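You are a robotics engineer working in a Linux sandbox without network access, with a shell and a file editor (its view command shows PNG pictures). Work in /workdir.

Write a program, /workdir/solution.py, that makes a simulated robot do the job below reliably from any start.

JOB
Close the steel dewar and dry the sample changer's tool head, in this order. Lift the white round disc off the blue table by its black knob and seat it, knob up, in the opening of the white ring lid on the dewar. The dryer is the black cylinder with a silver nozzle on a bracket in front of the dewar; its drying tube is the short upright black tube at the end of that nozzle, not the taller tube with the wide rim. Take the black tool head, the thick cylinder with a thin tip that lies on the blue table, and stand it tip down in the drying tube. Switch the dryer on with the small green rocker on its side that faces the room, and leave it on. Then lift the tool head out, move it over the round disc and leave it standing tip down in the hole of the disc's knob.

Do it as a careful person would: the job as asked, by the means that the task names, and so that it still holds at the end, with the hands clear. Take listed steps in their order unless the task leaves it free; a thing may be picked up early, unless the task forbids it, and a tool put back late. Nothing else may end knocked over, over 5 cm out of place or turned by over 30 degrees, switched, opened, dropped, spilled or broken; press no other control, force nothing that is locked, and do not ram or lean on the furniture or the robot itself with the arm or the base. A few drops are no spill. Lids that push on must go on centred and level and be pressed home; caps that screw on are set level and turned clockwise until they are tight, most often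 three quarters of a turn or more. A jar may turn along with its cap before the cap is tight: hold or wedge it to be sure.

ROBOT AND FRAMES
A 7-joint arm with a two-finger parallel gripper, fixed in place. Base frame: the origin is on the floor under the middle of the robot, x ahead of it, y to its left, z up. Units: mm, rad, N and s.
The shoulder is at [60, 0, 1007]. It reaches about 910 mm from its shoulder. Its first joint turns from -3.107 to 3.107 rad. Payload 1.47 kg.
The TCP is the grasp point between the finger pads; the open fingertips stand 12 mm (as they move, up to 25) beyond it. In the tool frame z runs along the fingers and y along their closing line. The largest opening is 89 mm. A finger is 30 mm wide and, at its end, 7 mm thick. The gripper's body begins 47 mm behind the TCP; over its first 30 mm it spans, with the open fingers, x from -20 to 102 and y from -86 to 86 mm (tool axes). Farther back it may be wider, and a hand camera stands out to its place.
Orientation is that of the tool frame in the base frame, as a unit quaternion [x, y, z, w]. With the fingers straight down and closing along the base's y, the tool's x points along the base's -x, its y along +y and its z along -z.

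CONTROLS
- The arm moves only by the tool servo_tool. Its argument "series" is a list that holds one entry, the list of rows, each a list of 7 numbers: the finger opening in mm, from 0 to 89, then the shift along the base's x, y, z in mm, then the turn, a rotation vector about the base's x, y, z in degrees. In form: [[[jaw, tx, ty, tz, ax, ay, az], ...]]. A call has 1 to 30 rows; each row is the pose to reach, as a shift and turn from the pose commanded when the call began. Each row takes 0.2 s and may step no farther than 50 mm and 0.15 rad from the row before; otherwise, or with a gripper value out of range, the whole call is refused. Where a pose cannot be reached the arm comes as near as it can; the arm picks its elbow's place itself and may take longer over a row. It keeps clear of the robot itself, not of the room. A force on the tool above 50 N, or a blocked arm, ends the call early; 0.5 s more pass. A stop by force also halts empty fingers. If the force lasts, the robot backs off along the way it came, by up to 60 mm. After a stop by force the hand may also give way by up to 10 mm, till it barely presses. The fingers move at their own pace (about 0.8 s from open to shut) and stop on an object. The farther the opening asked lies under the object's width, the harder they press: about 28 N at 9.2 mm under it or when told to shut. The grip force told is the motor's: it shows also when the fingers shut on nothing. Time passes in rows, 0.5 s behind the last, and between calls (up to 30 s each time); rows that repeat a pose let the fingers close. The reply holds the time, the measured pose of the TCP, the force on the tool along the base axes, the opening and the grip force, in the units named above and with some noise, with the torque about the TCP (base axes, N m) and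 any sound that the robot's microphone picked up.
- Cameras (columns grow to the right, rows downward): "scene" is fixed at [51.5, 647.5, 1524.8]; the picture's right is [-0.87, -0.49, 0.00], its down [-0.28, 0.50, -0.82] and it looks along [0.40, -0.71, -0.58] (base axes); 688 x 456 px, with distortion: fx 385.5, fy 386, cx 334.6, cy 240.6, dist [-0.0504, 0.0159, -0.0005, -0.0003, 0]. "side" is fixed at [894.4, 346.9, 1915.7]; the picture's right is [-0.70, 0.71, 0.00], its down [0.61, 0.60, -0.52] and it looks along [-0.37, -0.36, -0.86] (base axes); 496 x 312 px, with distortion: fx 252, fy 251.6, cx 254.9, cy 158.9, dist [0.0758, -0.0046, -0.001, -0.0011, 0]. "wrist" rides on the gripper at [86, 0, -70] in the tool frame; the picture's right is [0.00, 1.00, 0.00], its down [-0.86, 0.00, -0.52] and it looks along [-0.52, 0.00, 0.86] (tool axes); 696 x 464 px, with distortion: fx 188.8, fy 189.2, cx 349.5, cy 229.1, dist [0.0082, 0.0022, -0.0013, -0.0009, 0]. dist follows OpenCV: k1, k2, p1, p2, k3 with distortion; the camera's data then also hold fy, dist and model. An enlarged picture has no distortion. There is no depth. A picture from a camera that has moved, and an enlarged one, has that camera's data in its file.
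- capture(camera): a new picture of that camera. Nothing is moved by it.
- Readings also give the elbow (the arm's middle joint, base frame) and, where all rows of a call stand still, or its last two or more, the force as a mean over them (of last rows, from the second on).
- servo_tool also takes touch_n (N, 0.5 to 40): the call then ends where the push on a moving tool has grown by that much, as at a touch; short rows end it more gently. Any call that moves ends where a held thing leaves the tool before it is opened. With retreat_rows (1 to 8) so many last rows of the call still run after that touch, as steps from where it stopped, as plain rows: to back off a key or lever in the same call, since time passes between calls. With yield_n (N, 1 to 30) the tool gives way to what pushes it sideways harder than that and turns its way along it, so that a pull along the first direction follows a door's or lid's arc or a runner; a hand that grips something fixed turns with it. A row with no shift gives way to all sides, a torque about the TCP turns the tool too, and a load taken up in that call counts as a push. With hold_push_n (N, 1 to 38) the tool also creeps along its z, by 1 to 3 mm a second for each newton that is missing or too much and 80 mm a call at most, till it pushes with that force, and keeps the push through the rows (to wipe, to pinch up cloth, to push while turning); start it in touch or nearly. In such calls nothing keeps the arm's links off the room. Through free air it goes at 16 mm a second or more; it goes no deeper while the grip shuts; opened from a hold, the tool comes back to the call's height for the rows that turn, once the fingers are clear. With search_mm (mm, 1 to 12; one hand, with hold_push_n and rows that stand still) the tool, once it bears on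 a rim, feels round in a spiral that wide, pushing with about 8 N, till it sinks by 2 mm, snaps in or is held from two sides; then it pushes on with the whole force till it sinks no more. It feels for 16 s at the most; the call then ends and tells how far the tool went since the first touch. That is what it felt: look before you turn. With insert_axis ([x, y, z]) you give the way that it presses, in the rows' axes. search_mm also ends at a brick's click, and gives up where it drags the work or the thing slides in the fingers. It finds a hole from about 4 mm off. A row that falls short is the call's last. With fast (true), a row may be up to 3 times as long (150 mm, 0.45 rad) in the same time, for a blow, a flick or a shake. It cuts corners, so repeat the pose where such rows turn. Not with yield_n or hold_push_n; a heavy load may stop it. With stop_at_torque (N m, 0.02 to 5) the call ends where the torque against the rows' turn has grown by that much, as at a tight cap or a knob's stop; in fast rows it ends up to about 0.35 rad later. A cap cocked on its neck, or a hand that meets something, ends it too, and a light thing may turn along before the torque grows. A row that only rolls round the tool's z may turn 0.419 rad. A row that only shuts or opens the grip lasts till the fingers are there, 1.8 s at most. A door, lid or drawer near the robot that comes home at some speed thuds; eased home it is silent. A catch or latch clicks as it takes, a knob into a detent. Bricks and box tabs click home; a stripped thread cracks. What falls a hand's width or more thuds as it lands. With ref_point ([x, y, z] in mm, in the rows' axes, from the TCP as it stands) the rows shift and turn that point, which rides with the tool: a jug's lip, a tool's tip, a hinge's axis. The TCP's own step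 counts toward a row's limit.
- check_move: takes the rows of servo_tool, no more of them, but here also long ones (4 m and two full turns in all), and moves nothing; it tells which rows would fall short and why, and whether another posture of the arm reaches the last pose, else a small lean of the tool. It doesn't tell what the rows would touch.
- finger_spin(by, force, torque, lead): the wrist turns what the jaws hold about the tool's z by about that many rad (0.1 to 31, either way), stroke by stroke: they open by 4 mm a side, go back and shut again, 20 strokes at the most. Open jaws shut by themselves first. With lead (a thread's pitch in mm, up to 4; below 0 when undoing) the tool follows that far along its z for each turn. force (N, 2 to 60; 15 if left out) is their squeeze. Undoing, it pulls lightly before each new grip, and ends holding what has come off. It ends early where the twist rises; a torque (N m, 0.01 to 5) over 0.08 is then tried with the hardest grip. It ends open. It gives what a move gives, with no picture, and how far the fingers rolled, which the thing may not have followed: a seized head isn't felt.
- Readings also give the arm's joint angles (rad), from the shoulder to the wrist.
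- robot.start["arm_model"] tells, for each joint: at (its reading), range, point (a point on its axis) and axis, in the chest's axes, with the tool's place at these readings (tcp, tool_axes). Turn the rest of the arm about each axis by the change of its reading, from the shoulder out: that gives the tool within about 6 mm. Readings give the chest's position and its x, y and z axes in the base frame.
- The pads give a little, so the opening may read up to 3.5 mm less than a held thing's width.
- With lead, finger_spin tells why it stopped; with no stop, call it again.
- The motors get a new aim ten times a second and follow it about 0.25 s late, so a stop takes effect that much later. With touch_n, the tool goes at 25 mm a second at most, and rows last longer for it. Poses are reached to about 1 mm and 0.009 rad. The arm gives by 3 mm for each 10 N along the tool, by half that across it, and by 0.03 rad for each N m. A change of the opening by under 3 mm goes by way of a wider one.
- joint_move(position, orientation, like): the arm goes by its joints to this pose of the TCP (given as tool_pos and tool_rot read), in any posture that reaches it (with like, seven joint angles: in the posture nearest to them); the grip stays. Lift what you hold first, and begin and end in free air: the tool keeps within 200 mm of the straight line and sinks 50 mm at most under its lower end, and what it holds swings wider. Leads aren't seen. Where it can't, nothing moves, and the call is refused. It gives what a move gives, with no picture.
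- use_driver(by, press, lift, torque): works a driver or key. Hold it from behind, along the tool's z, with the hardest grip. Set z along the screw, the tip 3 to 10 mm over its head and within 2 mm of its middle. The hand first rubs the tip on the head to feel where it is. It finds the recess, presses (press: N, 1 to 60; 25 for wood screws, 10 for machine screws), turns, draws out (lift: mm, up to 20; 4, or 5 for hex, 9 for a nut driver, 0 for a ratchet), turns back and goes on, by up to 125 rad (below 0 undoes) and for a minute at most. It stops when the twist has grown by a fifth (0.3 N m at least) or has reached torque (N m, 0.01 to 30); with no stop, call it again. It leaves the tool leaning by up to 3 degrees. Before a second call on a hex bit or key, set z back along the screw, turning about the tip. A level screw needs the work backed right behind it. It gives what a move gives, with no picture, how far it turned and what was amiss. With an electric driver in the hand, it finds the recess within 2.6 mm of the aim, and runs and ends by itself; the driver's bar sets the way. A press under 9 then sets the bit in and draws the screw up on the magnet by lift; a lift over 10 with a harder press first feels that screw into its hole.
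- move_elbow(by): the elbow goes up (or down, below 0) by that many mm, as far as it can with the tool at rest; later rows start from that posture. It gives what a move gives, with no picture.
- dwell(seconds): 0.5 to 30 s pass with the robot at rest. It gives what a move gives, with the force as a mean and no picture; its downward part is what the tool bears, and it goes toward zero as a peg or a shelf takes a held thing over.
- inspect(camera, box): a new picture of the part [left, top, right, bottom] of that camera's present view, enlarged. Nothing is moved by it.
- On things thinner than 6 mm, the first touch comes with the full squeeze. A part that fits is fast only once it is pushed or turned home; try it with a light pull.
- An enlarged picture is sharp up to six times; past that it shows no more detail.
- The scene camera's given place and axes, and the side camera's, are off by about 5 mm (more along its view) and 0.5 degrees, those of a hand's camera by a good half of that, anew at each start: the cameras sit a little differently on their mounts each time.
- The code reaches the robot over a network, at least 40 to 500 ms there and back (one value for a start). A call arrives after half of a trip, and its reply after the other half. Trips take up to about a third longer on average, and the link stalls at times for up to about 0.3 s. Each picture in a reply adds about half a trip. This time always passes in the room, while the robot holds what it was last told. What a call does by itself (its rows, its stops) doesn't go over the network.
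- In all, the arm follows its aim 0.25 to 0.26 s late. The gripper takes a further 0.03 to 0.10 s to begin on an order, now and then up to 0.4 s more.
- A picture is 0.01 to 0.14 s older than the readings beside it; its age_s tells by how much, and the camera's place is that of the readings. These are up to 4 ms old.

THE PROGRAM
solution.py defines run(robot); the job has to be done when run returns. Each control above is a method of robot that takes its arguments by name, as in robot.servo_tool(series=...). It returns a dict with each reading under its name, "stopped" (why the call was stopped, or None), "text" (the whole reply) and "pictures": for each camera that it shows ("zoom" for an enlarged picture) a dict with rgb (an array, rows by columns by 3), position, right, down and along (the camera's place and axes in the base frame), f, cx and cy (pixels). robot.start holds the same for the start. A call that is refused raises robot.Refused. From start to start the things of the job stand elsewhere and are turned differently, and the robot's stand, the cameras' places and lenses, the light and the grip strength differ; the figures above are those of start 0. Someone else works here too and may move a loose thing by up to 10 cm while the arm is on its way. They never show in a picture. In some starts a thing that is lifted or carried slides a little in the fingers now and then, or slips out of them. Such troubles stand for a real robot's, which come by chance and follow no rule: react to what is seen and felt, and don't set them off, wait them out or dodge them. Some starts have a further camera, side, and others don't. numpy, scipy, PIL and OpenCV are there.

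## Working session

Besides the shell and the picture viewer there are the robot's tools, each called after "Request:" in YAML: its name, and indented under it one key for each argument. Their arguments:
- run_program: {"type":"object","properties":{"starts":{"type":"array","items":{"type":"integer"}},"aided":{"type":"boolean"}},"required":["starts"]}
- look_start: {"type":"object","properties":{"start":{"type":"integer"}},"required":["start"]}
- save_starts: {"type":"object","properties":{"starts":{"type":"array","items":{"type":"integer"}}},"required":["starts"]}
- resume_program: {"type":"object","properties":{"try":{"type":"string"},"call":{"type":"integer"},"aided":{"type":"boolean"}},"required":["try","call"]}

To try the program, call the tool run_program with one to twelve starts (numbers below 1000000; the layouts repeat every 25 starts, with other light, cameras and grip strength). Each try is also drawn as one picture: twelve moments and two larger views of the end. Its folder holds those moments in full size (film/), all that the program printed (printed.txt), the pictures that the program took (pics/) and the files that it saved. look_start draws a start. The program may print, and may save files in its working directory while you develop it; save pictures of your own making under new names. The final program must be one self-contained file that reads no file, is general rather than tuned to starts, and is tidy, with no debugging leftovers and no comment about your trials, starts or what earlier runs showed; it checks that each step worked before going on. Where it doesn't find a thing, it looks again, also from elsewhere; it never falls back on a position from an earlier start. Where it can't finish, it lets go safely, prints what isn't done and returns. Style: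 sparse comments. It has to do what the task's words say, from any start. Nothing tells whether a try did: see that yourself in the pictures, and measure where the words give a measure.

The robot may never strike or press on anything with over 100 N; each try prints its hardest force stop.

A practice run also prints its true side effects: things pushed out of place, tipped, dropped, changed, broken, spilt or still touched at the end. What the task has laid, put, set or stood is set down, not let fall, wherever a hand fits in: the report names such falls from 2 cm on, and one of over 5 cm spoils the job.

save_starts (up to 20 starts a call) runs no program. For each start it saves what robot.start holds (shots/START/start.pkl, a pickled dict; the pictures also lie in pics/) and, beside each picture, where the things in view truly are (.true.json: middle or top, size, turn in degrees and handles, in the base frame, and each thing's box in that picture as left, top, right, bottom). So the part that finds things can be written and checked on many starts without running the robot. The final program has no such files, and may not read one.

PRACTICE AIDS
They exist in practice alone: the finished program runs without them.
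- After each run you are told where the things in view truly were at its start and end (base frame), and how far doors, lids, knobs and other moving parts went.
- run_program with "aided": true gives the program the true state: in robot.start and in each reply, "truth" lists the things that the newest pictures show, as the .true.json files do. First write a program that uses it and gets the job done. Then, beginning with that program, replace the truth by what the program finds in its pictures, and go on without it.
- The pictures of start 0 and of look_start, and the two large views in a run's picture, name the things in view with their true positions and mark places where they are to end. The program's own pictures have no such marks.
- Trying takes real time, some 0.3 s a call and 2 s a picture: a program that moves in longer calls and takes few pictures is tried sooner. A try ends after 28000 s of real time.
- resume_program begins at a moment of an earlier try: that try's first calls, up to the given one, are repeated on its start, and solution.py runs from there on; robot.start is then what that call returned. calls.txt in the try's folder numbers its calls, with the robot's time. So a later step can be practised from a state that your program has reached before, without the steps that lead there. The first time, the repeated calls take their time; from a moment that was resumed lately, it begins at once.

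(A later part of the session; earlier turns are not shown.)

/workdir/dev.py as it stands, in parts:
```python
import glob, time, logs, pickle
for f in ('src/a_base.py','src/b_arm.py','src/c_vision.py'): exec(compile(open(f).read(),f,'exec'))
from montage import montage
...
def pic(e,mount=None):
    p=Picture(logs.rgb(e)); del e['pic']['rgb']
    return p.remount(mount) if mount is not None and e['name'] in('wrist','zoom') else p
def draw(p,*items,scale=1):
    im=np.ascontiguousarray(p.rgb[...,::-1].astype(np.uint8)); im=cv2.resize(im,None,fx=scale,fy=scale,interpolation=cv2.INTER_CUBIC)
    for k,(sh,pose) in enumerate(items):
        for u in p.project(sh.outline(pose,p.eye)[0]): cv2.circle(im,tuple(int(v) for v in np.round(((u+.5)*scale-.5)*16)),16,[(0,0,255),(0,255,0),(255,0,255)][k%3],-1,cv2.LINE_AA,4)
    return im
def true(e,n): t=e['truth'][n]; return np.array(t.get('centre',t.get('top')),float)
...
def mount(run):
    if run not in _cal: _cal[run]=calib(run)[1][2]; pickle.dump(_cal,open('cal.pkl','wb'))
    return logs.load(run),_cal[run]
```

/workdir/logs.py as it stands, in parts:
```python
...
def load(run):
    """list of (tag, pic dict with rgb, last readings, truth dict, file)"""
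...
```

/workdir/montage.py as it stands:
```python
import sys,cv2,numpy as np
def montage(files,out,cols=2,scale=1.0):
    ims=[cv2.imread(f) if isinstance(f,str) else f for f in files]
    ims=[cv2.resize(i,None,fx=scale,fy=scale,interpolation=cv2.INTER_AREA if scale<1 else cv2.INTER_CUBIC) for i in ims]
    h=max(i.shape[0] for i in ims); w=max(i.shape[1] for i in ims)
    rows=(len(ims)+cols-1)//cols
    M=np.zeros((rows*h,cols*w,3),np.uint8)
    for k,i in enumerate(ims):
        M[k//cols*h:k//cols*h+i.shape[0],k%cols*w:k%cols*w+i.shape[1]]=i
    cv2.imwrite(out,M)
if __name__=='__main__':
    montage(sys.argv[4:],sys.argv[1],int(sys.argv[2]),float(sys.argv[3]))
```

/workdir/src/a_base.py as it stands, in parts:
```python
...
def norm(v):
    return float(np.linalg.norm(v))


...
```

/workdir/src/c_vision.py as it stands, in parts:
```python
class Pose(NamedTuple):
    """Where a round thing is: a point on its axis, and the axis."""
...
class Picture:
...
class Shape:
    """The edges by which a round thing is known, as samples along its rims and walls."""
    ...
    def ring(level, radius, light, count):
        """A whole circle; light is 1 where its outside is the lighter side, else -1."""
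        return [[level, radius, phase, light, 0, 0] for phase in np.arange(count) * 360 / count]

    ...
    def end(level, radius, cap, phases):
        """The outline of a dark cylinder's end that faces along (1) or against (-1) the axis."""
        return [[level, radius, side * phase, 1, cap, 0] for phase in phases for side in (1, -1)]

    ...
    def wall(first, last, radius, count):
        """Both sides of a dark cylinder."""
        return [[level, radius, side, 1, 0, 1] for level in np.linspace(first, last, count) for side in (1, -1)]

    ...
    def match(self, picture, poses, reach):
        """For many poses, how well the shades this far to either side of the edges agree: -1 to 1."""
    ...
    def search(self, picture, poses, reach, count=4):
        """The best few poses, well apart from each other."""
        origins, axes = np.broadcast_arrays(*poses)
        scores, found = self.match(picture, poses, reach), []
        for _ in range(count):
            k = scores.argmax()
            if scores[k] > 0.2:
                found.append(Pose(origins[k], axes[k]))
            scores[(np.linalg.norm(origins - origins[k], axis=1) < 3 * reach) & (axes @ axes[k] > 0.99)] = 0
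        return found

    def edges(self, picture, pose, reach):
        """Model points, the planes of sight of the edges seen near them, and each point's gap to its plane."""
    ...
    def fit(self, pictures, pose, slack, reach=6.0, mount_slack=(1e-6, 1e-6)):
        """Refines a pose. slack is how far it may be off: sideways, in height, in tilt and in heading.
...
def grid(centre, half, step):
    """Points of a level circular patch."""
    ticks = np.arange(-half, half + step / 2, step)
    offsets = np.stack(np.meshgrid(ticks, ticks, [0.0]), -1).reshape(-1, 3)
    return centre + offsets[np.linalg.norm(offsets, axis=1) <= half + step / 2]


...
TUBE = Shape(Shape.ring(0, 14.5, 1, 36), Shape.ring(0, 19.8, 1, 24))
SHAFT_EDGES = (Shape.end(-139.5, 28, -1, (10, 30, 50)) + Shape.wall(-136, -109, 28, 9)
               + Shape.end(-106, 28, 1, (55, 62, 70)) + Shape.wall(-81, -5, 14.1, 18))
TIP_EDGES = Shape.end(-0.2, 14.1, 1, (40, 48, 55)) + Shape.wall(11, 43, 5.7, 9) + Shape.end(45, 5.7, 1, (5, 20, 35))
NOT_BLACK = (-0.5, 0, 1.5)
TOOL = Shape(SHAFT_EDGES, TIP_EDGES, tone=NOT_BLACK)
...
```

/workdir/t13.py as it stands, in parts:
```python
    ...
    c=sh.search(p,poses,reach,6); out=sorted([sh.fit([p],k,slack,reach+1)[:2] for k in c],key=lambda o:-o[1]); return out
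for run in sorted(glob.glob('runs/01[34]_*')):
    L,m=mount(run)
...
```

View /workdir/start0/pics/000_scene.png

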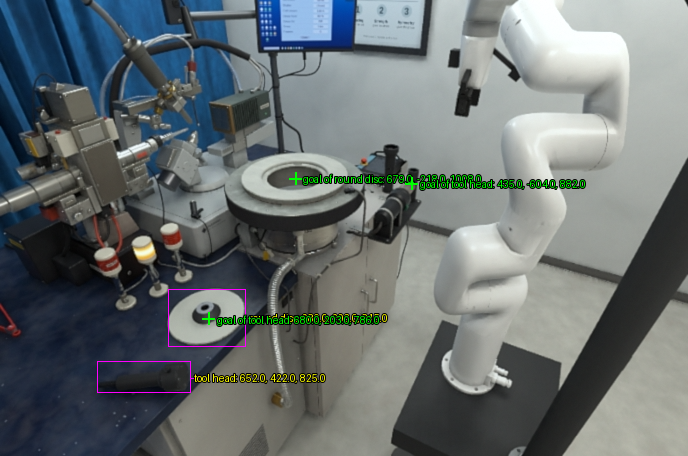

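```bash
cd /workdir && python3 - <<'E'
import re
s=open('src/c_vision.py').read()
s=s.replace('''SHAFT_EDGES = (Shape.end(-139.5, 28, -1, (10, 30, 50)) + Shape.wall(-136, -109, 28, 9)
               + Shape.end(-106, 28, 1, (55, 62, 70)) + Shape.wall(-81, -5, 14.1, 18))
TIP_EDGES = Shape.end(-0.2, 14.1, 1, (40, 48, 55))''','''SHAFT_EDGES = (Shape.end(-139.5, 28, -1, (10, 30, 50)) + Shape.wall(-136, -109, 28, 9)
               + Shape.end(-106, 28, 1, (55, 62, 70)) + Shape.wall(-81, -5, 14.55, 18))
TIP_EDGES = Shape.end(-0.2, 14.55, 1, (40, 48, 55))''')
open('src/c_vision.py','w').write(s)
E
time python3 t13.py
```

```text
013_start0 toolheld   head [-0.13 -0.55  6.75] th 40.4 side -0.1 tilt 83.5/83 dc [-2.16  0.57  3.35] [0.74 0.73 0.62 0.56] 1.1s
013_start0 tubeabove  head [ 0.87 -0.46  1.46] th 39.3 side -0.2 tilt 0.8/1 dc [-2.72  0.19 -1.28] [0.72 0.6  0.6  0.59] 1.0s
013_start0 tubenear   head [4.82 0.02 0.  ] th 36.9 side -0.3 tilt 2.9/1 dc [-0.81  1.   -0.77] [0.73 0.6  0.55 0.54] 1.0s
013_start0 tubestands [-1.21  1.09  1.27] tilt 0.5/0 dc [ 0.92 -0.33  0.26] [0.97 0.97 0.97 0.77] 0.3s
013_start0 regrip     [-1.27  0.57  1.2 ] tilt 0.3/0 dc [ 0.83 -0.63  0.2 ] [0.92 0.92 0.92 0.24] 0.3s
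013_start0 toolheld2  head [ 2.88 -0.08  2.91] th 36.6 side 0.3 tilt 3.4/0 dc [-0.15  0.82  0.83] [0.74 0.73 0.57 0.55] 1.0s
013_start0 knobabove  head [-2.85  0.26  9.38] th 40.9 side 0.4 tilt 0.7/1 dc [-1.92  0.83  2.8 ] [0.87 0.69 0.61 0.6 ] 1.0s
013_start0 knobnear   head [ 3.45 -0.79 -2.38] th 36.4 side 0.8 tilt 3.6/1 dc [ 0.1   0.92 -4.35] [0.65 0.63 0.62 0.6 ] 1.1s
013_start0 knobstands [-0.27  3.79 -1.07] tilt 0.6/0 dc [ 1.03  0.43 -1.07] [0.88 0.82 0.35 0.26] 0.2s
013_start19 toolheld   head [ 1.75 -0.38  7.08] th 40.8 side -0.4 tilt 83.6/83 dc [-1.7   0.13  3.41] [0.76 0.59 0.59 0.56] 1.0s
013_start19 tubeabove  head [ 7.42 -0.15  6.7 ] th 28.8 side -0.2 tilt 11.3/11 dc [-2.29  0.83  0.25] [0.8  0.8  0.79 0.59] 1.1s
013_start19 tubenear   head [ 7.6  -0.11  7.39] th 28.7 side -0.2 tilt 11.3/11 dc [-1.86  0.86  0.61] [0.79 0.79 0.7  0.65] 1.0s
014_start3 toolheld   head [-1.59 -0.2  10.57] th 41.2 side 0.0 tilt 84.2/83 dc [-2.97  0.56  6.06] [0.76 0.76 0.53 0.49] 1.0s
014_start3 tubeabove  head [ 3.08  0.81 10.48] th 33.3 side -0.5 tilt 6.8/7 dc [-2.73  0.84  2.13] [0.78 0.74 0.65 0.59] 1.0s
014_start3 tubeabove2 head [ 3.18 -0.09  9.79] th 33.3 side -0.5 tilt 0.6/1 dc [-2.52  0.43  1.33] [0.76 0.74 0.74 0.65] 1.0s
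014_start3 tubenear   head [14.95  0.6   8.5 ] th 26.5 side -0.4 tilt 6.6/1 dc [1.53 1.34 5.06] [0.65 0.65 0.62 0.62] 1.0s
014_start3 tubestands [3.73 2.16 1.17] tilt 0.5/0 dc [ 2.06 -0.05  0.17] [0.94 0.94 0.94 0.24] 0.3s
014_start3 regrip     [4.17 1.93 1.16] tilt 0.2/0 dc [ 2.32 -0.13  0.16] [0.92 0.79 0.48 0.3 ] 0.3s
014_start3 toolheld2  head [ 3.54  0.13 11.84] th 34.7 side -0.7 tilt 1.7/2 dc [-2.77  1.58  2.07] [0.75 0.75 0.69 0.64] 1.0s
014_start3 knobabove  head [ 3.1   0.54 11.27] th 34.5 side -0.7 tilt 5.7/6 dc [-2.77  1.6   1.46] [0.74 0.73 0.73 0.69] 1.0s
014_start3 knobabove2 head [ 3.14  0.51 11.  ] th 34.4 side -0.6 tilt 1.0/1 dc [-3.32  1.28  0.4 ] [0.78 0.77 0.77 0.75] 0.9s
014_start3 knobnear   head [ 3.07  1.13 10.81] th 34.4 side -0.6 tilt 0.5/1 dc [-3.2   1.83  1.76] [0.71 0.68 0.64 0.62] 1.0s
014_start3 knobstands [1.54 1.55 0.29] tilt 1.3/0 dc [2.6  2.85 0.28] [0.88 0.86 0.83 0.23] 0.3s
014_start7 toolheld   head [0.12 0.44 5.79] th 40.4 side -0.2 tilt 83.3/83 dc [-2.82  2.    2.41] [0.74 0.74 0.57 0.56] 1.0s
014_start7 tubeabove  head [ 3.2  -0.34  8.71] th 35.6 side -0.2 tilt 4.6/5 dc [-3.66  0.59  2.14] [0.77 0.77 0.77 0.69] 1.0s
014_start7 tubeabove2 head [ 3.04 -0.26  8.51] th 35.5 side -0.1 tilt 0.6/1 dc [-3.96  0.42  1.69] [0.78 0.78 0.78 0.76] 1.0s
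014_start7 tubenear   head [10.67 -0.15  8.35] th 31.5 side -0.1 tilt 3.7/1 dc [-1.2   0.89  5.02] [0.7  0.68 0.62 0.61] 1.0s
014_start7 tubestands [ 0.98 -1.9   1.47] tilt 0.6/0 dc [ 0.98 -2.36  0.47] [0.94 0.94 0.94 0.89] 0.3s
014_start7 regrip     [ 1.03 -2.22  1.33] tilt 0.3/0 dc [ 0.97 -2.44  0.33] [0.91 0.76 0.76 0.26] 0.3s
014_start7 toolheld2  head [13.7  0.4  5. ] th 29.9 side 0.3 tilt 5.1/0 dc [-0.88  1.09  3.48] [0.68 0.67 0.66 0.65] 1.0s
014_start7 knobabove  head [19.65 -0.34 17.28] th 30.3 side 0.1 tilt 9.8/5 dc [ 4.24  0.38 12.21] [0.74 0.74 0.73 0.72] 1.1s
014_start7 knobabove2 head [15.89 -0.04 13.02] th 31.3 side 0.2 tilt 3.7/0 dc [1.68 0.36 6.66] [0.73 0.73 0.72 0.71] 1.0s
014_start7 knobnear   head [14.92 -0.31  6.01] th 30.7 side 0.3 tilt 4.5/0 dc [-0.8   0.34  0.53] [0.69 0.67 0.65 0.62] 0.9s
runs/014_start7 knobstands none
014_start9 toolheld   head [1.57 0.63 5.59] th 40.4 side -0.4 tilt 83.3/83 dc [-2.54  0.61  2.65] [0.73 0.72 0.59 0.54] 1.0s
014_start9 tubeabove  head [5.16 0.08 9.1 ] th 34.9 side -0.3 tilt 5.4/5 dc [-2.76  0.94  1.47] [0.8  0.79 0.79 0.62] 1.0s
014_start9 tubeabove2 head [5.63 0.24 9.16] th 34.8 side -0.4 tilt 0.5/0 dc [-2.48  0.82  1.65] [0.8  0.8  0.8  0.65] 1.1s
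014_start9 tubenear   head [ 5.13 -0.01  9.  ] th 35.4 side -0.3 tilt 0.5/0 dc [-2.08  0.5   0.87] [0.67 0.65 0.61 0.59] 1.0s
014_start9 tubestands [ 1.24 -0.21  1.89] tilt 0.9/0 dc [ 1.83 -0.58  0.89] [0.92 0.92 0.92 0.17] 0.3s
014_start9 regrip     [ 1.64 -0.94  1.38] tilt 0.6/0 dc [ 2.08 -1.11  0.38] [0.88 0.88 0.76 0.27] 0.3s
014_start9 toolheld2  head [ 7.56 -0.11 17.43] th 35.3 side -0.2 tilt 0.3/0 dc [-2.52  0.64  1.65] [0.77 0.72 0.71 0.66] 1.0s
014_start9 knobabove  head [14.27  0.37 29.74] th 35.7 side -0.0 tilt 4.2/5 dc [-3.38  1.36  2.4 ] [0.89 0.89 0.6  0.59] 1.0s
014_start9 knobabove2 head [14.43  0.11 29.82] th 35.8 side -0.2 tilt 0.8/0 dc [-2.46  0.59  2.44] [0.85 0.84 0.71 0.67] 0.9s
014_start9 knobnear   head [13.89  0.19 29.3 ] th 36.2 side -0.1 tilt 1.2/0 dc [-3.17  0.67  1.07] [0.78 0.76 0.72 0.69] 1.0s
014_start9 knobstands [-1.38  1.36  1.04] tilt 1.6/0 dc [1.89 0.57 1.02] [0.91 0.91 0.42 0.24] 0.3s
real	0m37.868s
user	0m34.831s
sys	0m2.815s
```

```bash
cd /workdir && cat > t15.py <<'E'
from dev import *
ims=[]
def best(sh,p,poses,reach,slack):
    c=sh.search(p,poses,reach,6); out=sorted([sh.fit([p],k,slack,reach+1)[:2] for k in c],key=lambda o:-o[1]); return out
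for run,tag in [('014_start7','knobabove'),('014_start7','toolheld2'),('014_start3','tubenear'),('014_start3','tubeabove'),('014_start9','toolheld'),('014_start9','knobabove')]:
    L,m=mount('runs/'+run)
    e=[e for e in L if e['tag']==tag][0]
    p=pic(e,m); pos=np.array(e['last']['tool_pos']); R=Rotation.from_quat(e['last']['tool_rot']).as_matrix()
    th,x,z=np.mgrid[15:65:1.5,-20:21:3,-15:30:3].reshape(3,-1); ax=np.c_[np.sin(np.radians(th)),0*th,np.cos(np.radians(th))]
    out=best(TOOL,p,Pose(pos+(np.c_[x,0*x,z]+123*ax)@R.T,ax@R.T),2.5,(20,20,10,10)); po,q=out[0]
    p.rgb=255*(p.rgb/255)**.6
    im=draw(p,(TOOL,po)); ims.append(im); print(im.shape,p.focal)
montage(ims,'v/a.png',3,1)
E
python3 t15.py
```

```text
(460, 696, 3) [310.1 310.1]
(460, 696, 3) [310.1 310.1]
(460, 696, 3) [310.1 310.1]
(460, 696, 3) [310.1 310.1]
(460, 696, 3) [310.1 310.1]
(460, 696, 3) [310.1 310.1]
```

View /workdir/v/a.png

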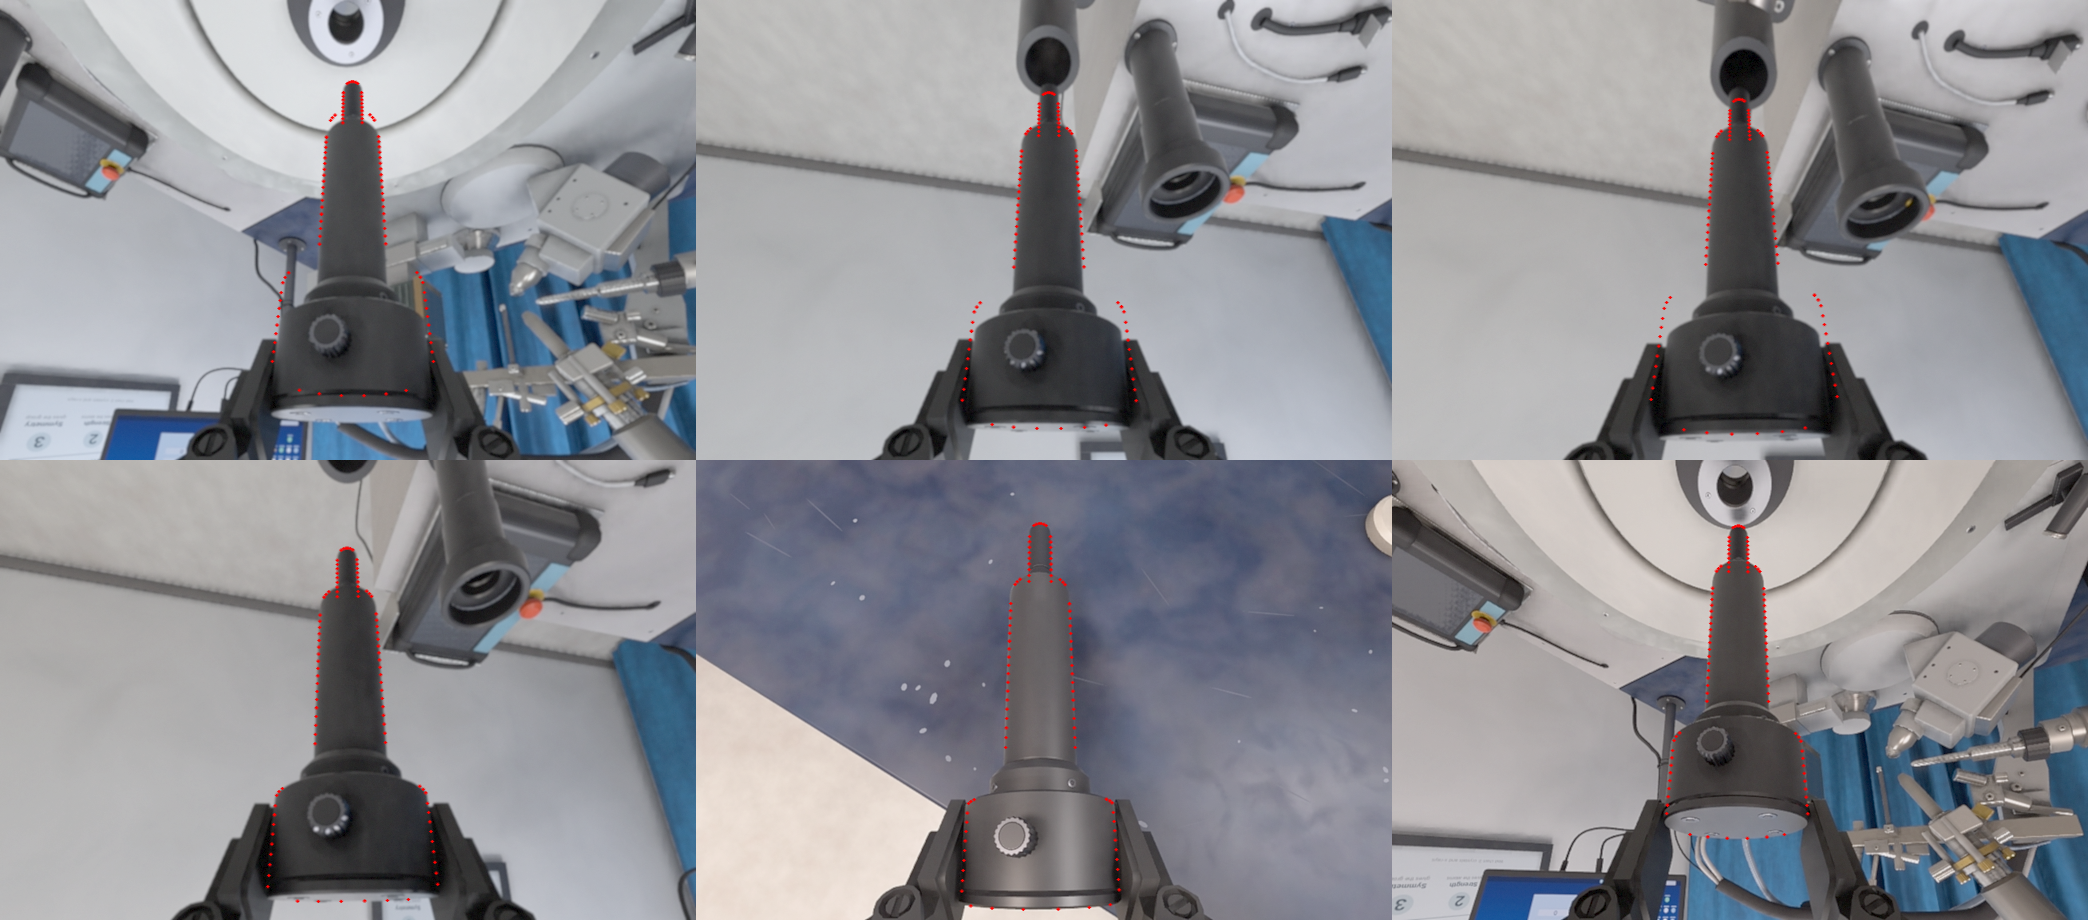

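```bash
cd /workdir && cat > t16.py <<'E'
from dev import *
# silhouette profile from standing views with well-known pose
import warnings; warnings.simplefilter('ignore')
parts={'back':lambda:Shape.end(-139.5,28,-1,(10,30,50)),'headfront':lambda:Shape.end(-106,28,1,(50,58,66)),'neckfront':lambda:Shape.end(-96,19.6,1,(55,63,70)),
 'sh':lambda:Shape.end(-.2,14.55,1,(32,40,48,55)),'tipw':lambda:Shape.wall(14,42,5.7,6),'tip':lambda:Shape.end(45,5.7,1,(5,20,35)),'body':lambda:Shape.wall(-78,-5,14.55,8),'head':lambda:Shape.wall(-120,-109,28,4)}
G={k:[] for k in parts}; ims=[]
for run in sorted(glob.glob('runs/01[34]_*')):
    L,m=mount(run)
    for e in L:
        if e['tag'] in('tubeabove','tubeabove2','knobabove','knobabove2','toolheld') and e['last']['opening']>40 and not(run.endswith('7') and 'knob' in e['tag']):
            p=pic(e,m); pos=np.array(e['last']['tool_pos']); R=Rotation.from_quat(e['last']['tool_rot']).as_matrix()
            th,x,z=np.mgrid[15:65:1.5,-20:21:3,-15:35:3].reshape(3,-1); ax=np.c_[np.sin(np.radians(th)),0*th,np.cos(np.radians(th))]
            c=TOOL.search(p,Pose(pos+(np.c_[x,0*x,z]+123*ax)@R.T,ax@R.T),2.5,6); po,q=max([TOOL.fit([p],k,(20,20,10,10),3.5)[:2] for k in c],key=lambda o:o[1])
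            row=[np.median(Shape(f(),tone=NOT_BLACK).edges(p,po,1.5)[2]) for f in parts.values()]
            print(run[5:],'%-11s'%e['tag'],np.array(row),q.round(2))
            if e['tag']=='tubeabove':
                p.rgb=255*(p.rgb/255)**.6
                im=draw(p,(Shape(*[f() for f in parts.values()]),po),scale=2.4); ims.append(im[150:1104,560:1120])
print(list(parts))
montage(ims[:3],'v/a.png',3,1)
E
python3 t16.py
```

```text
013_start0 toolheld    [  nan -0.08 -0.29 -0.13 -0.04  0.04  0.14   nan] 0.74
013_start0 tubeabove   [  nan -1.36 -1.16 -0.03 -0.01  0.06  0.07 -0.96] 0.72
013_start0 knobabove   [  nan -0.08 -0.33 -0.08 -0.04  0.03 -0.05 -0.33] 0.87
013_start19 toolheld    [  nan -0.   -0.3  -0.21 -0.04  0.03  0.14  0.12] 0.76
013_start19 tubeabove   [ 0.04  0.14 -0.13  0.05 -0.02 -0.11 -0.1   0.27] 0.8
014_start3 toolheld    [  nan  0.06 -0.45 -0.29 -0.06  0.02  0.12   nan] 0.76
014_start3 tubeabove   [ 0.18  0.14 -0.21  0.08  0.01 -0.08 -0.08 -1.6 ] 0.78
014_start3 tubeabove2  [ 0.3  -0.02 -0.33  0.08  0.01 -0.07 -0.08 -1.32] 0.76
014_start3 knobabove   [ 0.4  -0.02 -0.15  0.08  0.02 -0.07 -0.07 -1.33] 0.74
014_start3 knobabove2  [-0.09 -0.15 -0.34  0.09  0.02 -0.07  0.05 -1.5 ] 0.78
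014_start7 toolheld    [-0.06 -0.31 -0.4  -0.08 -0.1  -0.02  0.24 -1.6 ] 0.74
014_start7 tubeabove   [ 0.12  0.06 -0.25  0.05 -0.01 -0.01 -0.13 -0.9 ] 0.77
014_start7 tubeabove2  [ 0.35  0.02 -0.29  0.05  0.07 -0.1  -0.07 -1.55] 0.78
014_start9 toolheld    [-0.02 -0.26 -0.44 -0.01 -0.1  -0.02  0.18 -1.59] 0.73
014_start9 tubeabove   [ 0.24  0.06 -0.25  0.04 -0.02  0.07 -0.14 -0.29] 0.8
014_start9 tubeabove2  [ 0.47  0.07 -0.25  0.19 -0.02  0.07 -0.14 -0.19] 0.8
014_start9 knobabove   [-0.01 -0.56 -0.4   0.04  0.02 -0.06 -0.05  0.05] 0.9
014_start9 knobabove2  [-0.01 -0.16 -0.45  0.04 -0.17  0.82 -0.05  0.05] 0.85
['back', 'headfront', 'neckfront', 'sh', 'tipw', 'tip', 'body', 'head']
```

View /workdir/v/a.png

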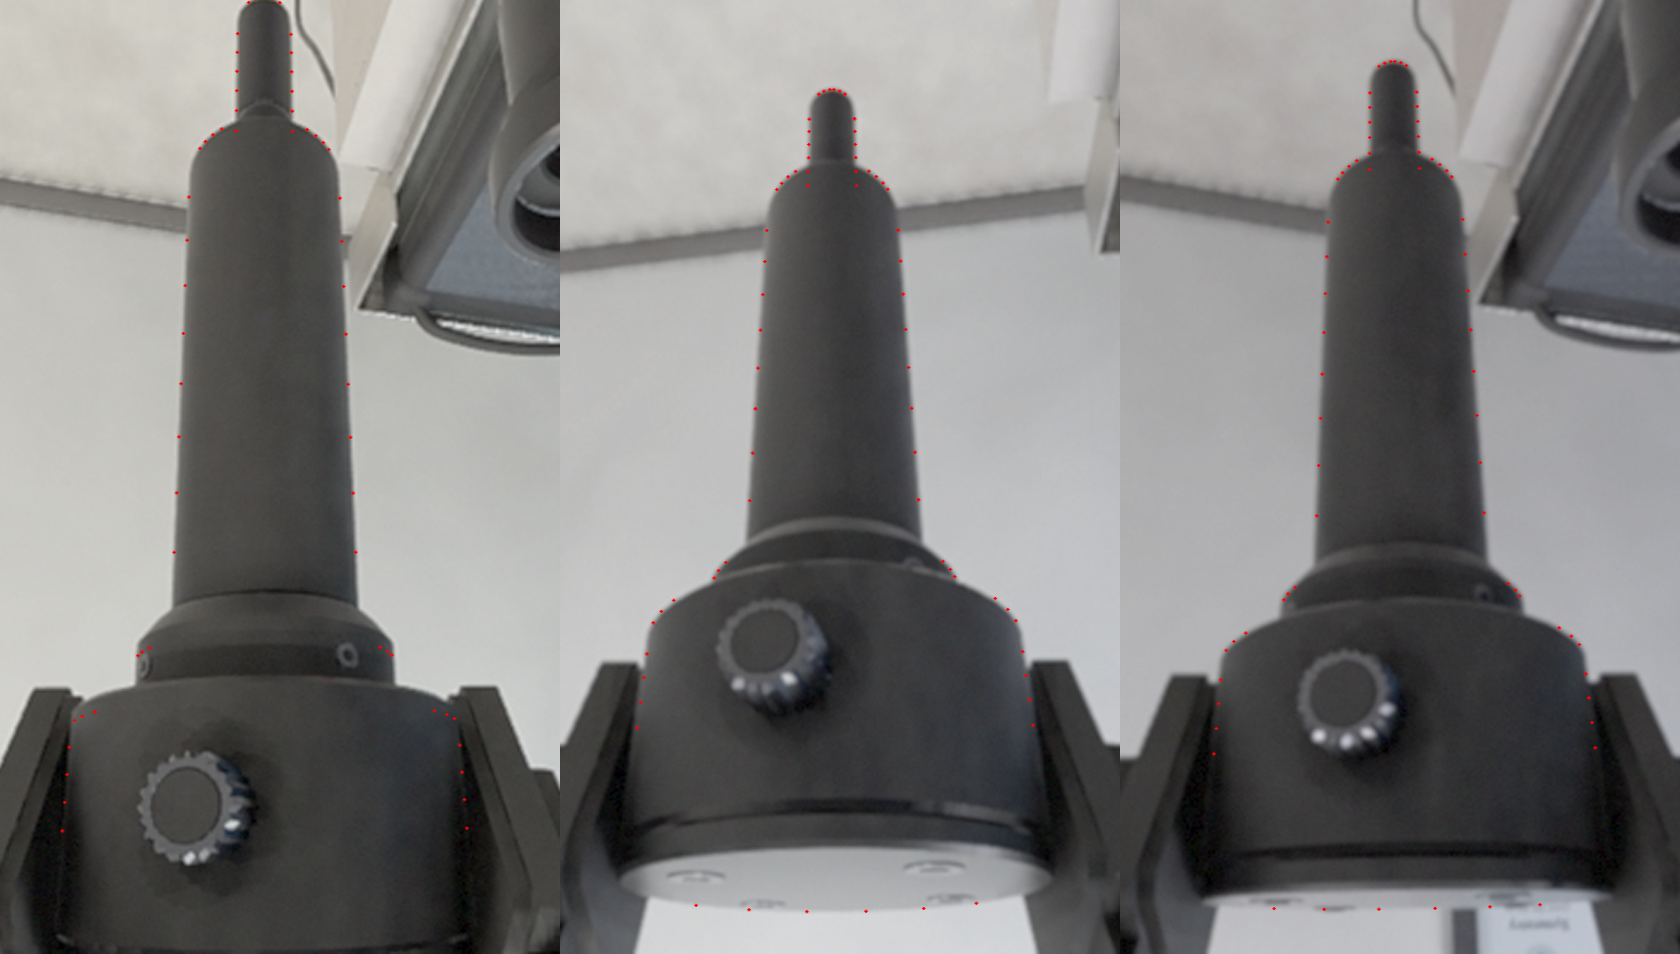

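```bash
cd /workdir && python3 - <<'E'
s=open('src/c_vision.py').read()
i=s.index('SHAFT_EDGES =')
s=s[:i]+'''HEAD_EDGES = Shape.end(-139.5, 28, -1, (10, 30, 50)) + Shape.wall(-136, -109, 28, 8)
BODY_EDGES = (Shape.end(-106, 28, 1, (50, 56, 62, 68)) + Shape.end(-95.6, 19.6, 1, (56, 63, 70))
              + Shape.wall(-78, -5, 14.55, 14))
TIP_EDGES = Shape.end(-0.2, 14.55, 1, (34, 41, 48, 55)) + Shape.wall(18, 43, 5.7, 6) + Shape.end(45, 5.7, 1, (5, 20, 35, 50))
NOT_BLACK = (-0.5, 0, 1.5)
LYING_TOOL = Shape(HEAD_EDGES, BODY_EDGES, TIP_EDGES, tone=NOT_BLACK)
STANDING_TOOL = Shape(HEAD_EDGES, BODY_EDGES, tone=NOT_BLACK)
HELD_TOOL = Shape(BODY_EDGES, TIP_EDGES, tone=NOT_BLACK)
'''
s=s.replace("(axes @ axes[k] > 0.99)","(axes @ axes[k] > 0.998)")
open('src/c_vision.py','w').write(s)
E
sed -i 's/best(TOOL/best(HELD_TOOL/; s/(TOOL,po)/(HELD_TOOL,po)/; s/-15:30:3/-15:36:3/' t13.py; time python3 t13.py | grep -v "stands\|regrip"
```

```text
013_start0 toolheld   head [-0.37 -0.48  7.17] th 40.6 side -0.1 tilt 83.6/83 dc [-2.27  0.58  3.65] [0.97 0.97 0.97 0.97] 1.0s
013_start0 tubeabove  head [ 2.16 -0.43  2.63] th 38.8 side -0.2 tilt 1.3/1 dc [-1.94  0.19  0.3 ] [0.93 0.93 0.93 0.93] 1.0s
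013_start0 tubenear   head [3.21 0.01 0.94] th 37.8 side -0.3 tilt 2.0/1 dc [-1.46  0.99 -0.57] [0.86 0.81 0.81 0.8 ] 0.9s
013_start0 toolheld2  head [-1.38 -0.26  4.61] th 39.2 side 0.5 tilt 0.7/0 dc [-1.62  0.81  0.36] [0.91 0.91 0.91 0.89] 0.9s
013_start0 knobabove  head [-2.53  0.3   8.82] th 40.7 side 0.4 tilt 0.6/1 dc [-1.78  0.86  2.4 ] [0.96 0.96 0.96 0.8 ] 0.9s
013_start0 knobnear   head [-1.7   0.06  5.24] th 39.7 side 0.5 tilt 0.5/1 dc [-1.52  1.36  0.52] [0.84 0.83 0.83 0.57] 0.9s
013_start19 toolheld   head [ 1.71 -0.36  7.21] th 40.8 side -0.4 tilt 83.7/83 dc [-1.69  0.14  3.5 ] [1. 1. 1. 1.] 0.8s
013_start19 tubeabove  head [ 7.63 -0.18  5.45] th 28.7 side -0.2 tilt 11.4/11 dc [-2.19  0.83 -0.93] [0.96 0.96 0.96 0.96] 0.8s
013_start19 tubenear   head [ 7.73 -0.1   6.32] th 28.6 side -0.2 tilt 11.4/11 dc [-1.83  0.85 -0.4 ] [0.99 0.99 0.99 0.99] 0.8s
014_start3 toolheld   head [-1.31 -0.1  10.07] th 41.1 side -0.0 tilt 84.1/83 dc [-2.82  0.61  5.68] [1. 1. 1. 1.] 0.8s
014_start3 tubeabove  head [3.39 0.77 9.54] th 33.1 side -0.5 tilt 7.0/7 dc [-2.61  0.81  1.3 ] [0.96 0.96 0.96 0.96] 0.8s
014_start3 tubeabove2 head [ 3.39 -0.11  9.52] th 33.2 side -0.5 tilt 0.6/1 dc [-2.43  0.41  1.13] [0.96 0.96 0.96 0.96] 0.8s
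014_start3 tubenear   head [4.09 0.88 6.74] th 31.6 side -0.5 tilt 1.5/1 dc [-3.34  1.48 -0.03] [0.8  0.79 0.79 0.77] 0.8s
014_start3 toolheld2  head [ 3.89  0.1  10.99] th 34.5 side -0.6 tilt 1.5/2 dc [-2.66  1.58  1.39] [0.89 0.87 0.87 0.87] 0.8s
014_start3 knobabove  head [ 2.78  0.57 11.87] th 34.7 side -0.7 tilt 5.6/6 dc [-2.93  1.62  1.95] [0.94 0.94 0.94 0.94] 0.8s
014_start3 knobabove2 head [ 2.78  0.5  12.25] th 34.6 side -0.6 tilt 1.1/1 dc [-3.47  1.27  1.49] [0.97 0.97 0.97 0.97] 0.8s
014_start3 knobnear   head [ 3.2   1.05 10.66] th 34.4 side -0.5 tilt 0.4/1 dc [-3.15  1.8   1.67] [0.86 0.83 0.8  0.77] 0.8s
014_start7 toolheld   head [-0.76  0.29  8.09] th 40.9 side -0.1 tilt 83.8/83 dc [-3.18  1.92  4.26] [1. 1. 1. 1.] 0.7s
014_start7 tubeabove  head [ 3.52 -0.35  7.94] th 35.5 side -0.2 tilt 4.7/5 dc [-3.51  0.58  1.49] [0.99 0.99 0.99 0.99] 0.6s
014_start7 tubeabove2 head [ 3.45 -0.24  7.58] th 35.3 side -0.1 tilt 0.4/1 dc [-3.76  0.43  0.91] [0.99 0.99 0.99 0.99] 0.6s
014_start7 tubenear   head [ 4.5  -0.24  5.63] th 33.9 side -0.0 tilt 1.4/1 dc [-4.75  0.85  0.63] [0.81 0.81 0.81 0.8 ] 0.6s
014_start7 toolheld2  head [ 5.45 -0.06  5.6 ] th 34.5 side 0.5 tilt 0.6/0 dc [-3.9   0.94  0.78] [0.87 0.87 0.86 0.86] 0.6s
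014_start7 knobabove  head [ 8.05 -0.66  9.95] th 34.6 side 0.2 tilt 5.6/5 dc [-2.62  0.23  1.87] [0.91 0.91 0.91 0.91] 0.6s
014_start7 knobabove2 head [ 7.36 -0.27 10.08] th 34.6 side 0.3 tilt 0.4/0 dc [-3.26  0.24  1.4 ] [0.89 0.89 0.89 0.89] 0.6s
014_start7 knobnear   head [ 8.26 -0.29  9.34] th 34.5 side 0.3 tilt 0.7/0 dc [-3.18  0.34  1.12] [0.81 0.81 0.81 0.81] 0.6s
014_start9 toolheld   head [0.48 0.47 8.42] th 41.1 side -0.4 tilt 83.9/83 dc [-3.01  0.51  4.94] [1. 1. 1. 1.] 0.6s
014_start9 tubeabove  head [5.77 0.02 7.55] th 34.5 side -0.2 tilt 5.7/5 dc [-2.49  0.92  0.15] [0.99 0.99 0.99 0.99] 0.6s
014_start9 tubeabove2 head [6.13 0.24 7.82] th 34.5 side -0.4 tilt 0.7/0 dc [-2.26  0.83  0.51] [1.   0.99 0.99 0.99] 0.6s
014_start9 tubenear   head [ 5.95 -0.01  7.01] th 34.2 side -0.3 tilt 0.9/0 dc [-2.51  0.5  -0.26] [0.81 0.81 0.81 0.81] 0.6s
014_start9 toolheld2  head [ 8.1  -0.07 15.13] th 34.8 side -0.2 tilt 0.5/0 dc [-2.55  0.66 -0.25] [0.86 0.86 0.84 0.84] 0.6s
014_start9 knobabove  head [15.38  0.22 28.11] th 35.1 side 0.0 tilt 4.8/5 dc [-2.97  1.29  1.27] [0.94 0.94 0.94 0.93] 0.6s
014_start9 knobabove2 head [16.02 -0.27 26.59] th 34.7 side 0.0 tilt 0.3/0 dc [-2.01  0.42  0.02] [0.84 0.84 0.84 0.84] 0.5s
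014_start9 knobnear   head [16.12 -0.1  26.78] th 34.8 side -0.0 tilt 0.2/0 dc [-2.43  0.51 -0.4 ] [0.8  0.8  0.8  0.73] 0.5s
real	0m27.852s
user	0m25.354s
sys	0m2.183s
```

```bash
cd /workdir && cat > t17.py <<'E'
from dev import *
import json
LIDT=Shape(Shape.ring(-2.3, 84.6, 1, 16), Shape.ring(9.8, 157.2, -1, 20))
DISCT=Shape(Shape.ring(11.9, 35.8, 1, 12), Shape.ring(6.6, 95, -1, 20))
for n in range(40):
    S=pickle.load(open('shots/%d/start.pkl'%n,'rb')); T={}
    for f in glob.glob('shots/%d/pics/*.true.json'%n): T.update({t['name']:t for t in json.load(open(f))['things']})
    line='%2d'%n; t0=time.time()
    for name,sh,z in (('ring lid seat',LIDT,1008),('round disc',DISCT,800)):
        c=T.get(name); c=None if c is None else np.array(c.get('centre',c.get('top')))
        G=grid(np.array([60,0,z]),800,10); tot=0
        for cam in ('scene','side','wrist'):
            if cam not in S['pictures']: line+=' | %17s'%''; continue
            sc=sh.match(Picture(S['pictures'][cam]),Pose(G),9); k=sc.argmax(); tot=tot+sc
            far=np.linalg.norm(G-G[k],axis=1)>60
            line+=' | %s %.2f/%.2f %4s'%(cam[:2],sc[k],sc[far].max(),'%d'%norm((G[k]-c)[:2]) if c is not None else '?')
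        line+=' ||'
    print(line,'%.1fs'%(time.time()-t0))
E
python3 t17.py
```

```text
 0 | sc 0.95/0.37   16 | si 0.60/0.44   15 | wr 0.87/0.41    2 || | sc 0.98/0.54    7 | si 0.98/0.47   16 | wr 1.00/0.48   10 || 3.1s
 1 | sc 0.95/0.44   11 | si 0.84/0.42    9 | wr 0.73/0.42    2 || | sc 0.98/0.69   19 | si 0.95/0.57   12 | wr 0.81/0.49   14 || 3.3s
 2 | sc 0.57/0.32    2 | si 0.88/0.37   16 | wr 0.83/0.43    8 || | sc 0.92/0.44    5 | si 0.96/0.51    5 | wr 0.46/0.37  849 || 4.6s
 3 | sc 0.77/0.34    8 | si 0.91/0.35    9 | wr 0.68/0.40    5 || | sc 0.97/0.42    6 | si 0.94/0.52    6 | wr 0.80/0.59    5 || 4.0s
 4 | sc 0.52/0.47    8 | si 0.86/0.34   12 | wr 0.71/0.33    8 || | sc 1.00/0.47   12 | si 0.97/0.44    8 | wr 0.99/0.53   10 || 4.2s
 5 | sc 0.64/0.34   12 | si 0.89/0.39   12 | wr 0.88/0.46    2 || | sc 0.87/0.46    8 | si 0.96/0.51    8 | wr 1.00/0.49    8 || 4.3s
 6 | sc 0.86/0.33    6 | si 0.81/0.36   17 | wr 0.71/0.45    8 || | sc 1.00/0.50    5 | si 0.95/0.53   17 | wr 1.00/0.45    5 || 4.6s
 7 | sc 0.93/0.43    2 | si 0.67/0.38    2 | wr 0.69/0.36    9 || | sc 1.00/0.49    9 | si 0.90/0.56    5 | wr 1.00/0.50    5 || 4.9s
 8 | sc 0.90/0.43    8 | si 0.90/0.39   12 | wr 0.92/0.44    2 || | sc 0.98/0.51   10 | si 0.95/0.51    2 | wr 0.72/0.55    2 || 4.5s
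 9 | sc 0.42/0.36    2 | si 0.72/0.37   13 | wr 0.66/0.34    2 || | sc 0.99/0.44    1 | si 1.00/0.52   14 | wr 0.99/0.46   14 || 4.8s
10 | sc 0.96/0.45    2 | si 0.84/0.38    9 | wr 0.93/0.38    9 || | sc 0.71/0.48   11 | si 0.95/0.46    9 | wr 0.57/0.48   23 || 5.3s
11 | sc 0.91/0.39    9 | si 0.44/0.42    2 | wr 0.77/0.39    8 || | sc 0.97/0.48   18 | si 0.98/0.56    4 | wr 1.00/0.42    9 || 5.0s
12 | sc 0.96/0.46   11 | si 0.87/0.39    9 | wr 0.87/0.43    2 || | sc 0.99/0.43   13 | si 0.95/0.46    7 | wr 0.94/0.44    7 || 5.0s
13 | sc 0.94/0.36   16 | si 0.89/0.39   22 | wr 0.88/0.42    9 || | sc 0.98/0.52    5 | si 0.97/0.54   11 | wr 0.95/0.43    5 || 5.4s
14 | sc 0.87/0.43   12 | si 0.87/0.36    2 | wr 0.90/0.38    2 || | sc 1.00/0.50   16 | si 0.97/0.49   10 | wr 0.87/0.42    6 || 5.2s
15 | sc 0.97/0.45    5 | si 0.61/0.35    5 | wr 0.70/0.45    5 || | sc 0.73/0.46   17 | si 1.00/0.50   15 | wr 1.00/0.43    5 || 4.9s
16 | sc 0.83/0.39    8 | si 0.58/0.39   12 | wr 0.77/0.40    2 || | sc 0.99/0.43    4 | si 1.00/0.46    4 | wr 1.00/0.47    4 || 5.0s
17 | sc 0.91/0.40    8 | si 0.65/0.42    9 | wr 0.85/0.46    2 || | sc 0.97/0.50    9 | si 0.95/0.46   11 | wr 0.79/0.50   14 || 5.2s
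18 | sc 0.84/0.35   12 | si 0.92/0.42   25 | wr 0.74/0.40    2 || | sc 0.99/0.48   16 | si 0.98/0.48    7 | wr 1.00/0.44    7 || 5.6s
19 | sc 0.92/0.38   11 | si 0.85/0.44   18 | wr 0.71/0.40    2 || | sc 0.97/0.57   14 | si 0.94/0.54   11 | wr 1.00/0.51   11 || 5.1s
20 | sc 0.85/0.36    9 | si 0.60/0.34    9 | wr 0.88/0.37   11 || | sc 0.99/0.58    5 | si 0.89/0.54    9 | wr 1.00/0.46    5 || 5.1s
21 | sc 0.94/0.40   16 | si 0.83/0.37   16 | wr 0.72/0.37   12 || | sc 1.00/0.50   10 | si 0.98/0.50   10 | wr 1.00/0.50   12 || 5.4s
22 | sc 0.96/0.42   27 | si 0.87/0.35   11 | wr 0.75/0.37   12 || | sc 0.75/0.53   19 | si 0.98/0.49   13 | wr 1.00/0.42    5 || 5.4s
23 | sc 0.95/0.41    2 | si 0.94/0.37   15 | wr 0.83/0.35    8 || | sc 0.99/0.53   13 | si 0.98/0.51    4 | wr 0.98/0.47   14 || 4.6s
24 | sc 0.95/0.42   11 | si 0.76/0.38   12 | wr 0.68/0.37   11 || | sc 1.00/0.50   13 | si 0.97/0.56   11 | wr 1.00/0.48    8 || 4.4s
25 | sc 0.96/0.40   11 | si 0.94/0.41   11 | wr 0.81/0.37    2 || | sc 0.99/0.47   12 | si 0.98/0.52   12 | wr 0.87/0.47   10 || 4.6s
26 | sc 0.95/0.40    2 | si 0.59/0.46    9 | wr 0.61/0.38   12 || | sc 0.97/0.48    3 | si 0.95/0.45   13 | wr 0.96/0.48    7 || 4.0s
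27 | sc 0.44/0.38   32 | si 0.56/0.32    2 | wr 0.88/0.49    9 || | sc 0.97/0.51    9 | si 0.96/0.51    5 | wr 0.96/0.48   15 || 4.8s
28 | sc 0.53/0.30   17 | si 0.46/0.35    6 | wr 0.85/0.36    8 || | sc 1.00/0.44    9 | si 0.99/0.49    8 | wr 0.99/0.53    6 || 4.7s
29 | sc 0.51/0.42   16 | si 0.90/0.34   12 | wr 0.75/0.41    2 || | sc 0.95/0.50    7 | si 0.97/0.53    8 | wr 1.00/0.47    3 || 5.0s
30 | sc 0.67/0.40    2 | si 0.67/0.45   12 | wr 0.93/0.41    8 || | sc 0.75/0.43    8 | si 0.91/0.44    3 | wr 0.83/0.46    7 || 4.5s
31 | sc 0.45/0.44    9 | si 0.71/0.35    8 | wr 0.90/0.33    9 || | sc 1.00/0.45    9 | si 1.00/0.54    9 | wr 1.00/0.47    8 || 4.8s
32 | sc 0.94/0.44   12 | si 0.60/0.33    9 | wr 0.90/0.37    8 || | sc 0.99/0.50    9 | si 0.92/0.52    5 | wr 1.00/0.49    5 || 4.5s
33 | sc 0.92/0.41   11 | si 0.91/0.47    2 | wr 0.90/0.52    2 || | sc 0.96/0.57   15 | si 0.96/0.52    2 | wr 0.92/0.44    8 || 4.8s
34 | sc 0.53/0.38   11 | si 0.92/0.40    2 | wr 0.75/0.37    9 || | sc 0.99/0.48    1 | si 0.97/0.53   11 | wr 0.87/0.52   14 || 5.1s
35 | sc 0.97/0.42   12 | si 0.64/0.44    2 | wr 0.88/0.38   12 || | sc 0.72/0.46   10 | si 0.92/0.45   11 | wr 0.99/0.48    4 || 4.7s
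36 | sc 0.92/0.42   11 | si 0.71/0.37   12 | wr 0.69/0.39    2 || | sc 0.96/0.49    7 | si 1.00/0.49    9 | wr 1.00/0.48    9 || 4.7s
37 | sc 0.92/0.39    2 | si 0.72/0.39    2 | wr 0.95/0.46    2 || | sc 0.94/0.52    9 | si 0.91/0.41    4 | wr 0.87/0.49    7 || 4.7s
38 | sc 0.95/0.40   22 | si 0.88/0.35   16 | wr 0.93/0.41    2 || | sc 1.00/0.52   11 | si 0.96/0.54   11 | wr 0.99/0.44   11 || 4.8s
39 | sc 0.97/0.48   12 | si 0.87/0.38    2 | wr 0.72/0.39    9 || | sc 0.83/0.46   14 | si 0.94/0.47    6 | wr 1.00/0.43    4 || 4.7s
```

```bash
cd /workdir && python3 logs.py 3 0.9 014_start3,013_start0 tubewide tube0 switchwide switch0 switch1 switch2; grep -h "heard" runs/014_start3/trace.txt | cut -c1-60,150-300; cat runs/014_start3/printed.txt
```

```text
['runs/014_start3/pics/017_wrist.png', 'runs/014_start3/pics/018_zoom.png', 'runs/014_start3/pics/091_wrist.png', 'runs/014_start3/pics/092_zoom.png', 'runs/014_start3/pics/095_zoom.png', 'runs/014_start3/pics/100_zoom.png', 'runs/013_start0/pics/014_wrist.png', 'runs/013_start0/pics/015_zoom.png', 'runs/013_start0/pics/093_wrist.png', 'runs/013_start0/pics/094_zoom.png', 'runs/013_start0/pics/097_zoom.png', 'runs/013_start0/pics/102_zoom.png']
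#79 servo t=129 p=[431.0, -53.5, 872.3] F=[-2.2, -0.9, 0.1] tool changed by as much as was asked; the commanded po ['heard: click']
disc placed [-1.  0. 20.]
SLID tube 7 1.0 [47. -1. 72.]
SWITCH -12.0
SLID knob 6 1.0 [49. -2. 73.]
```

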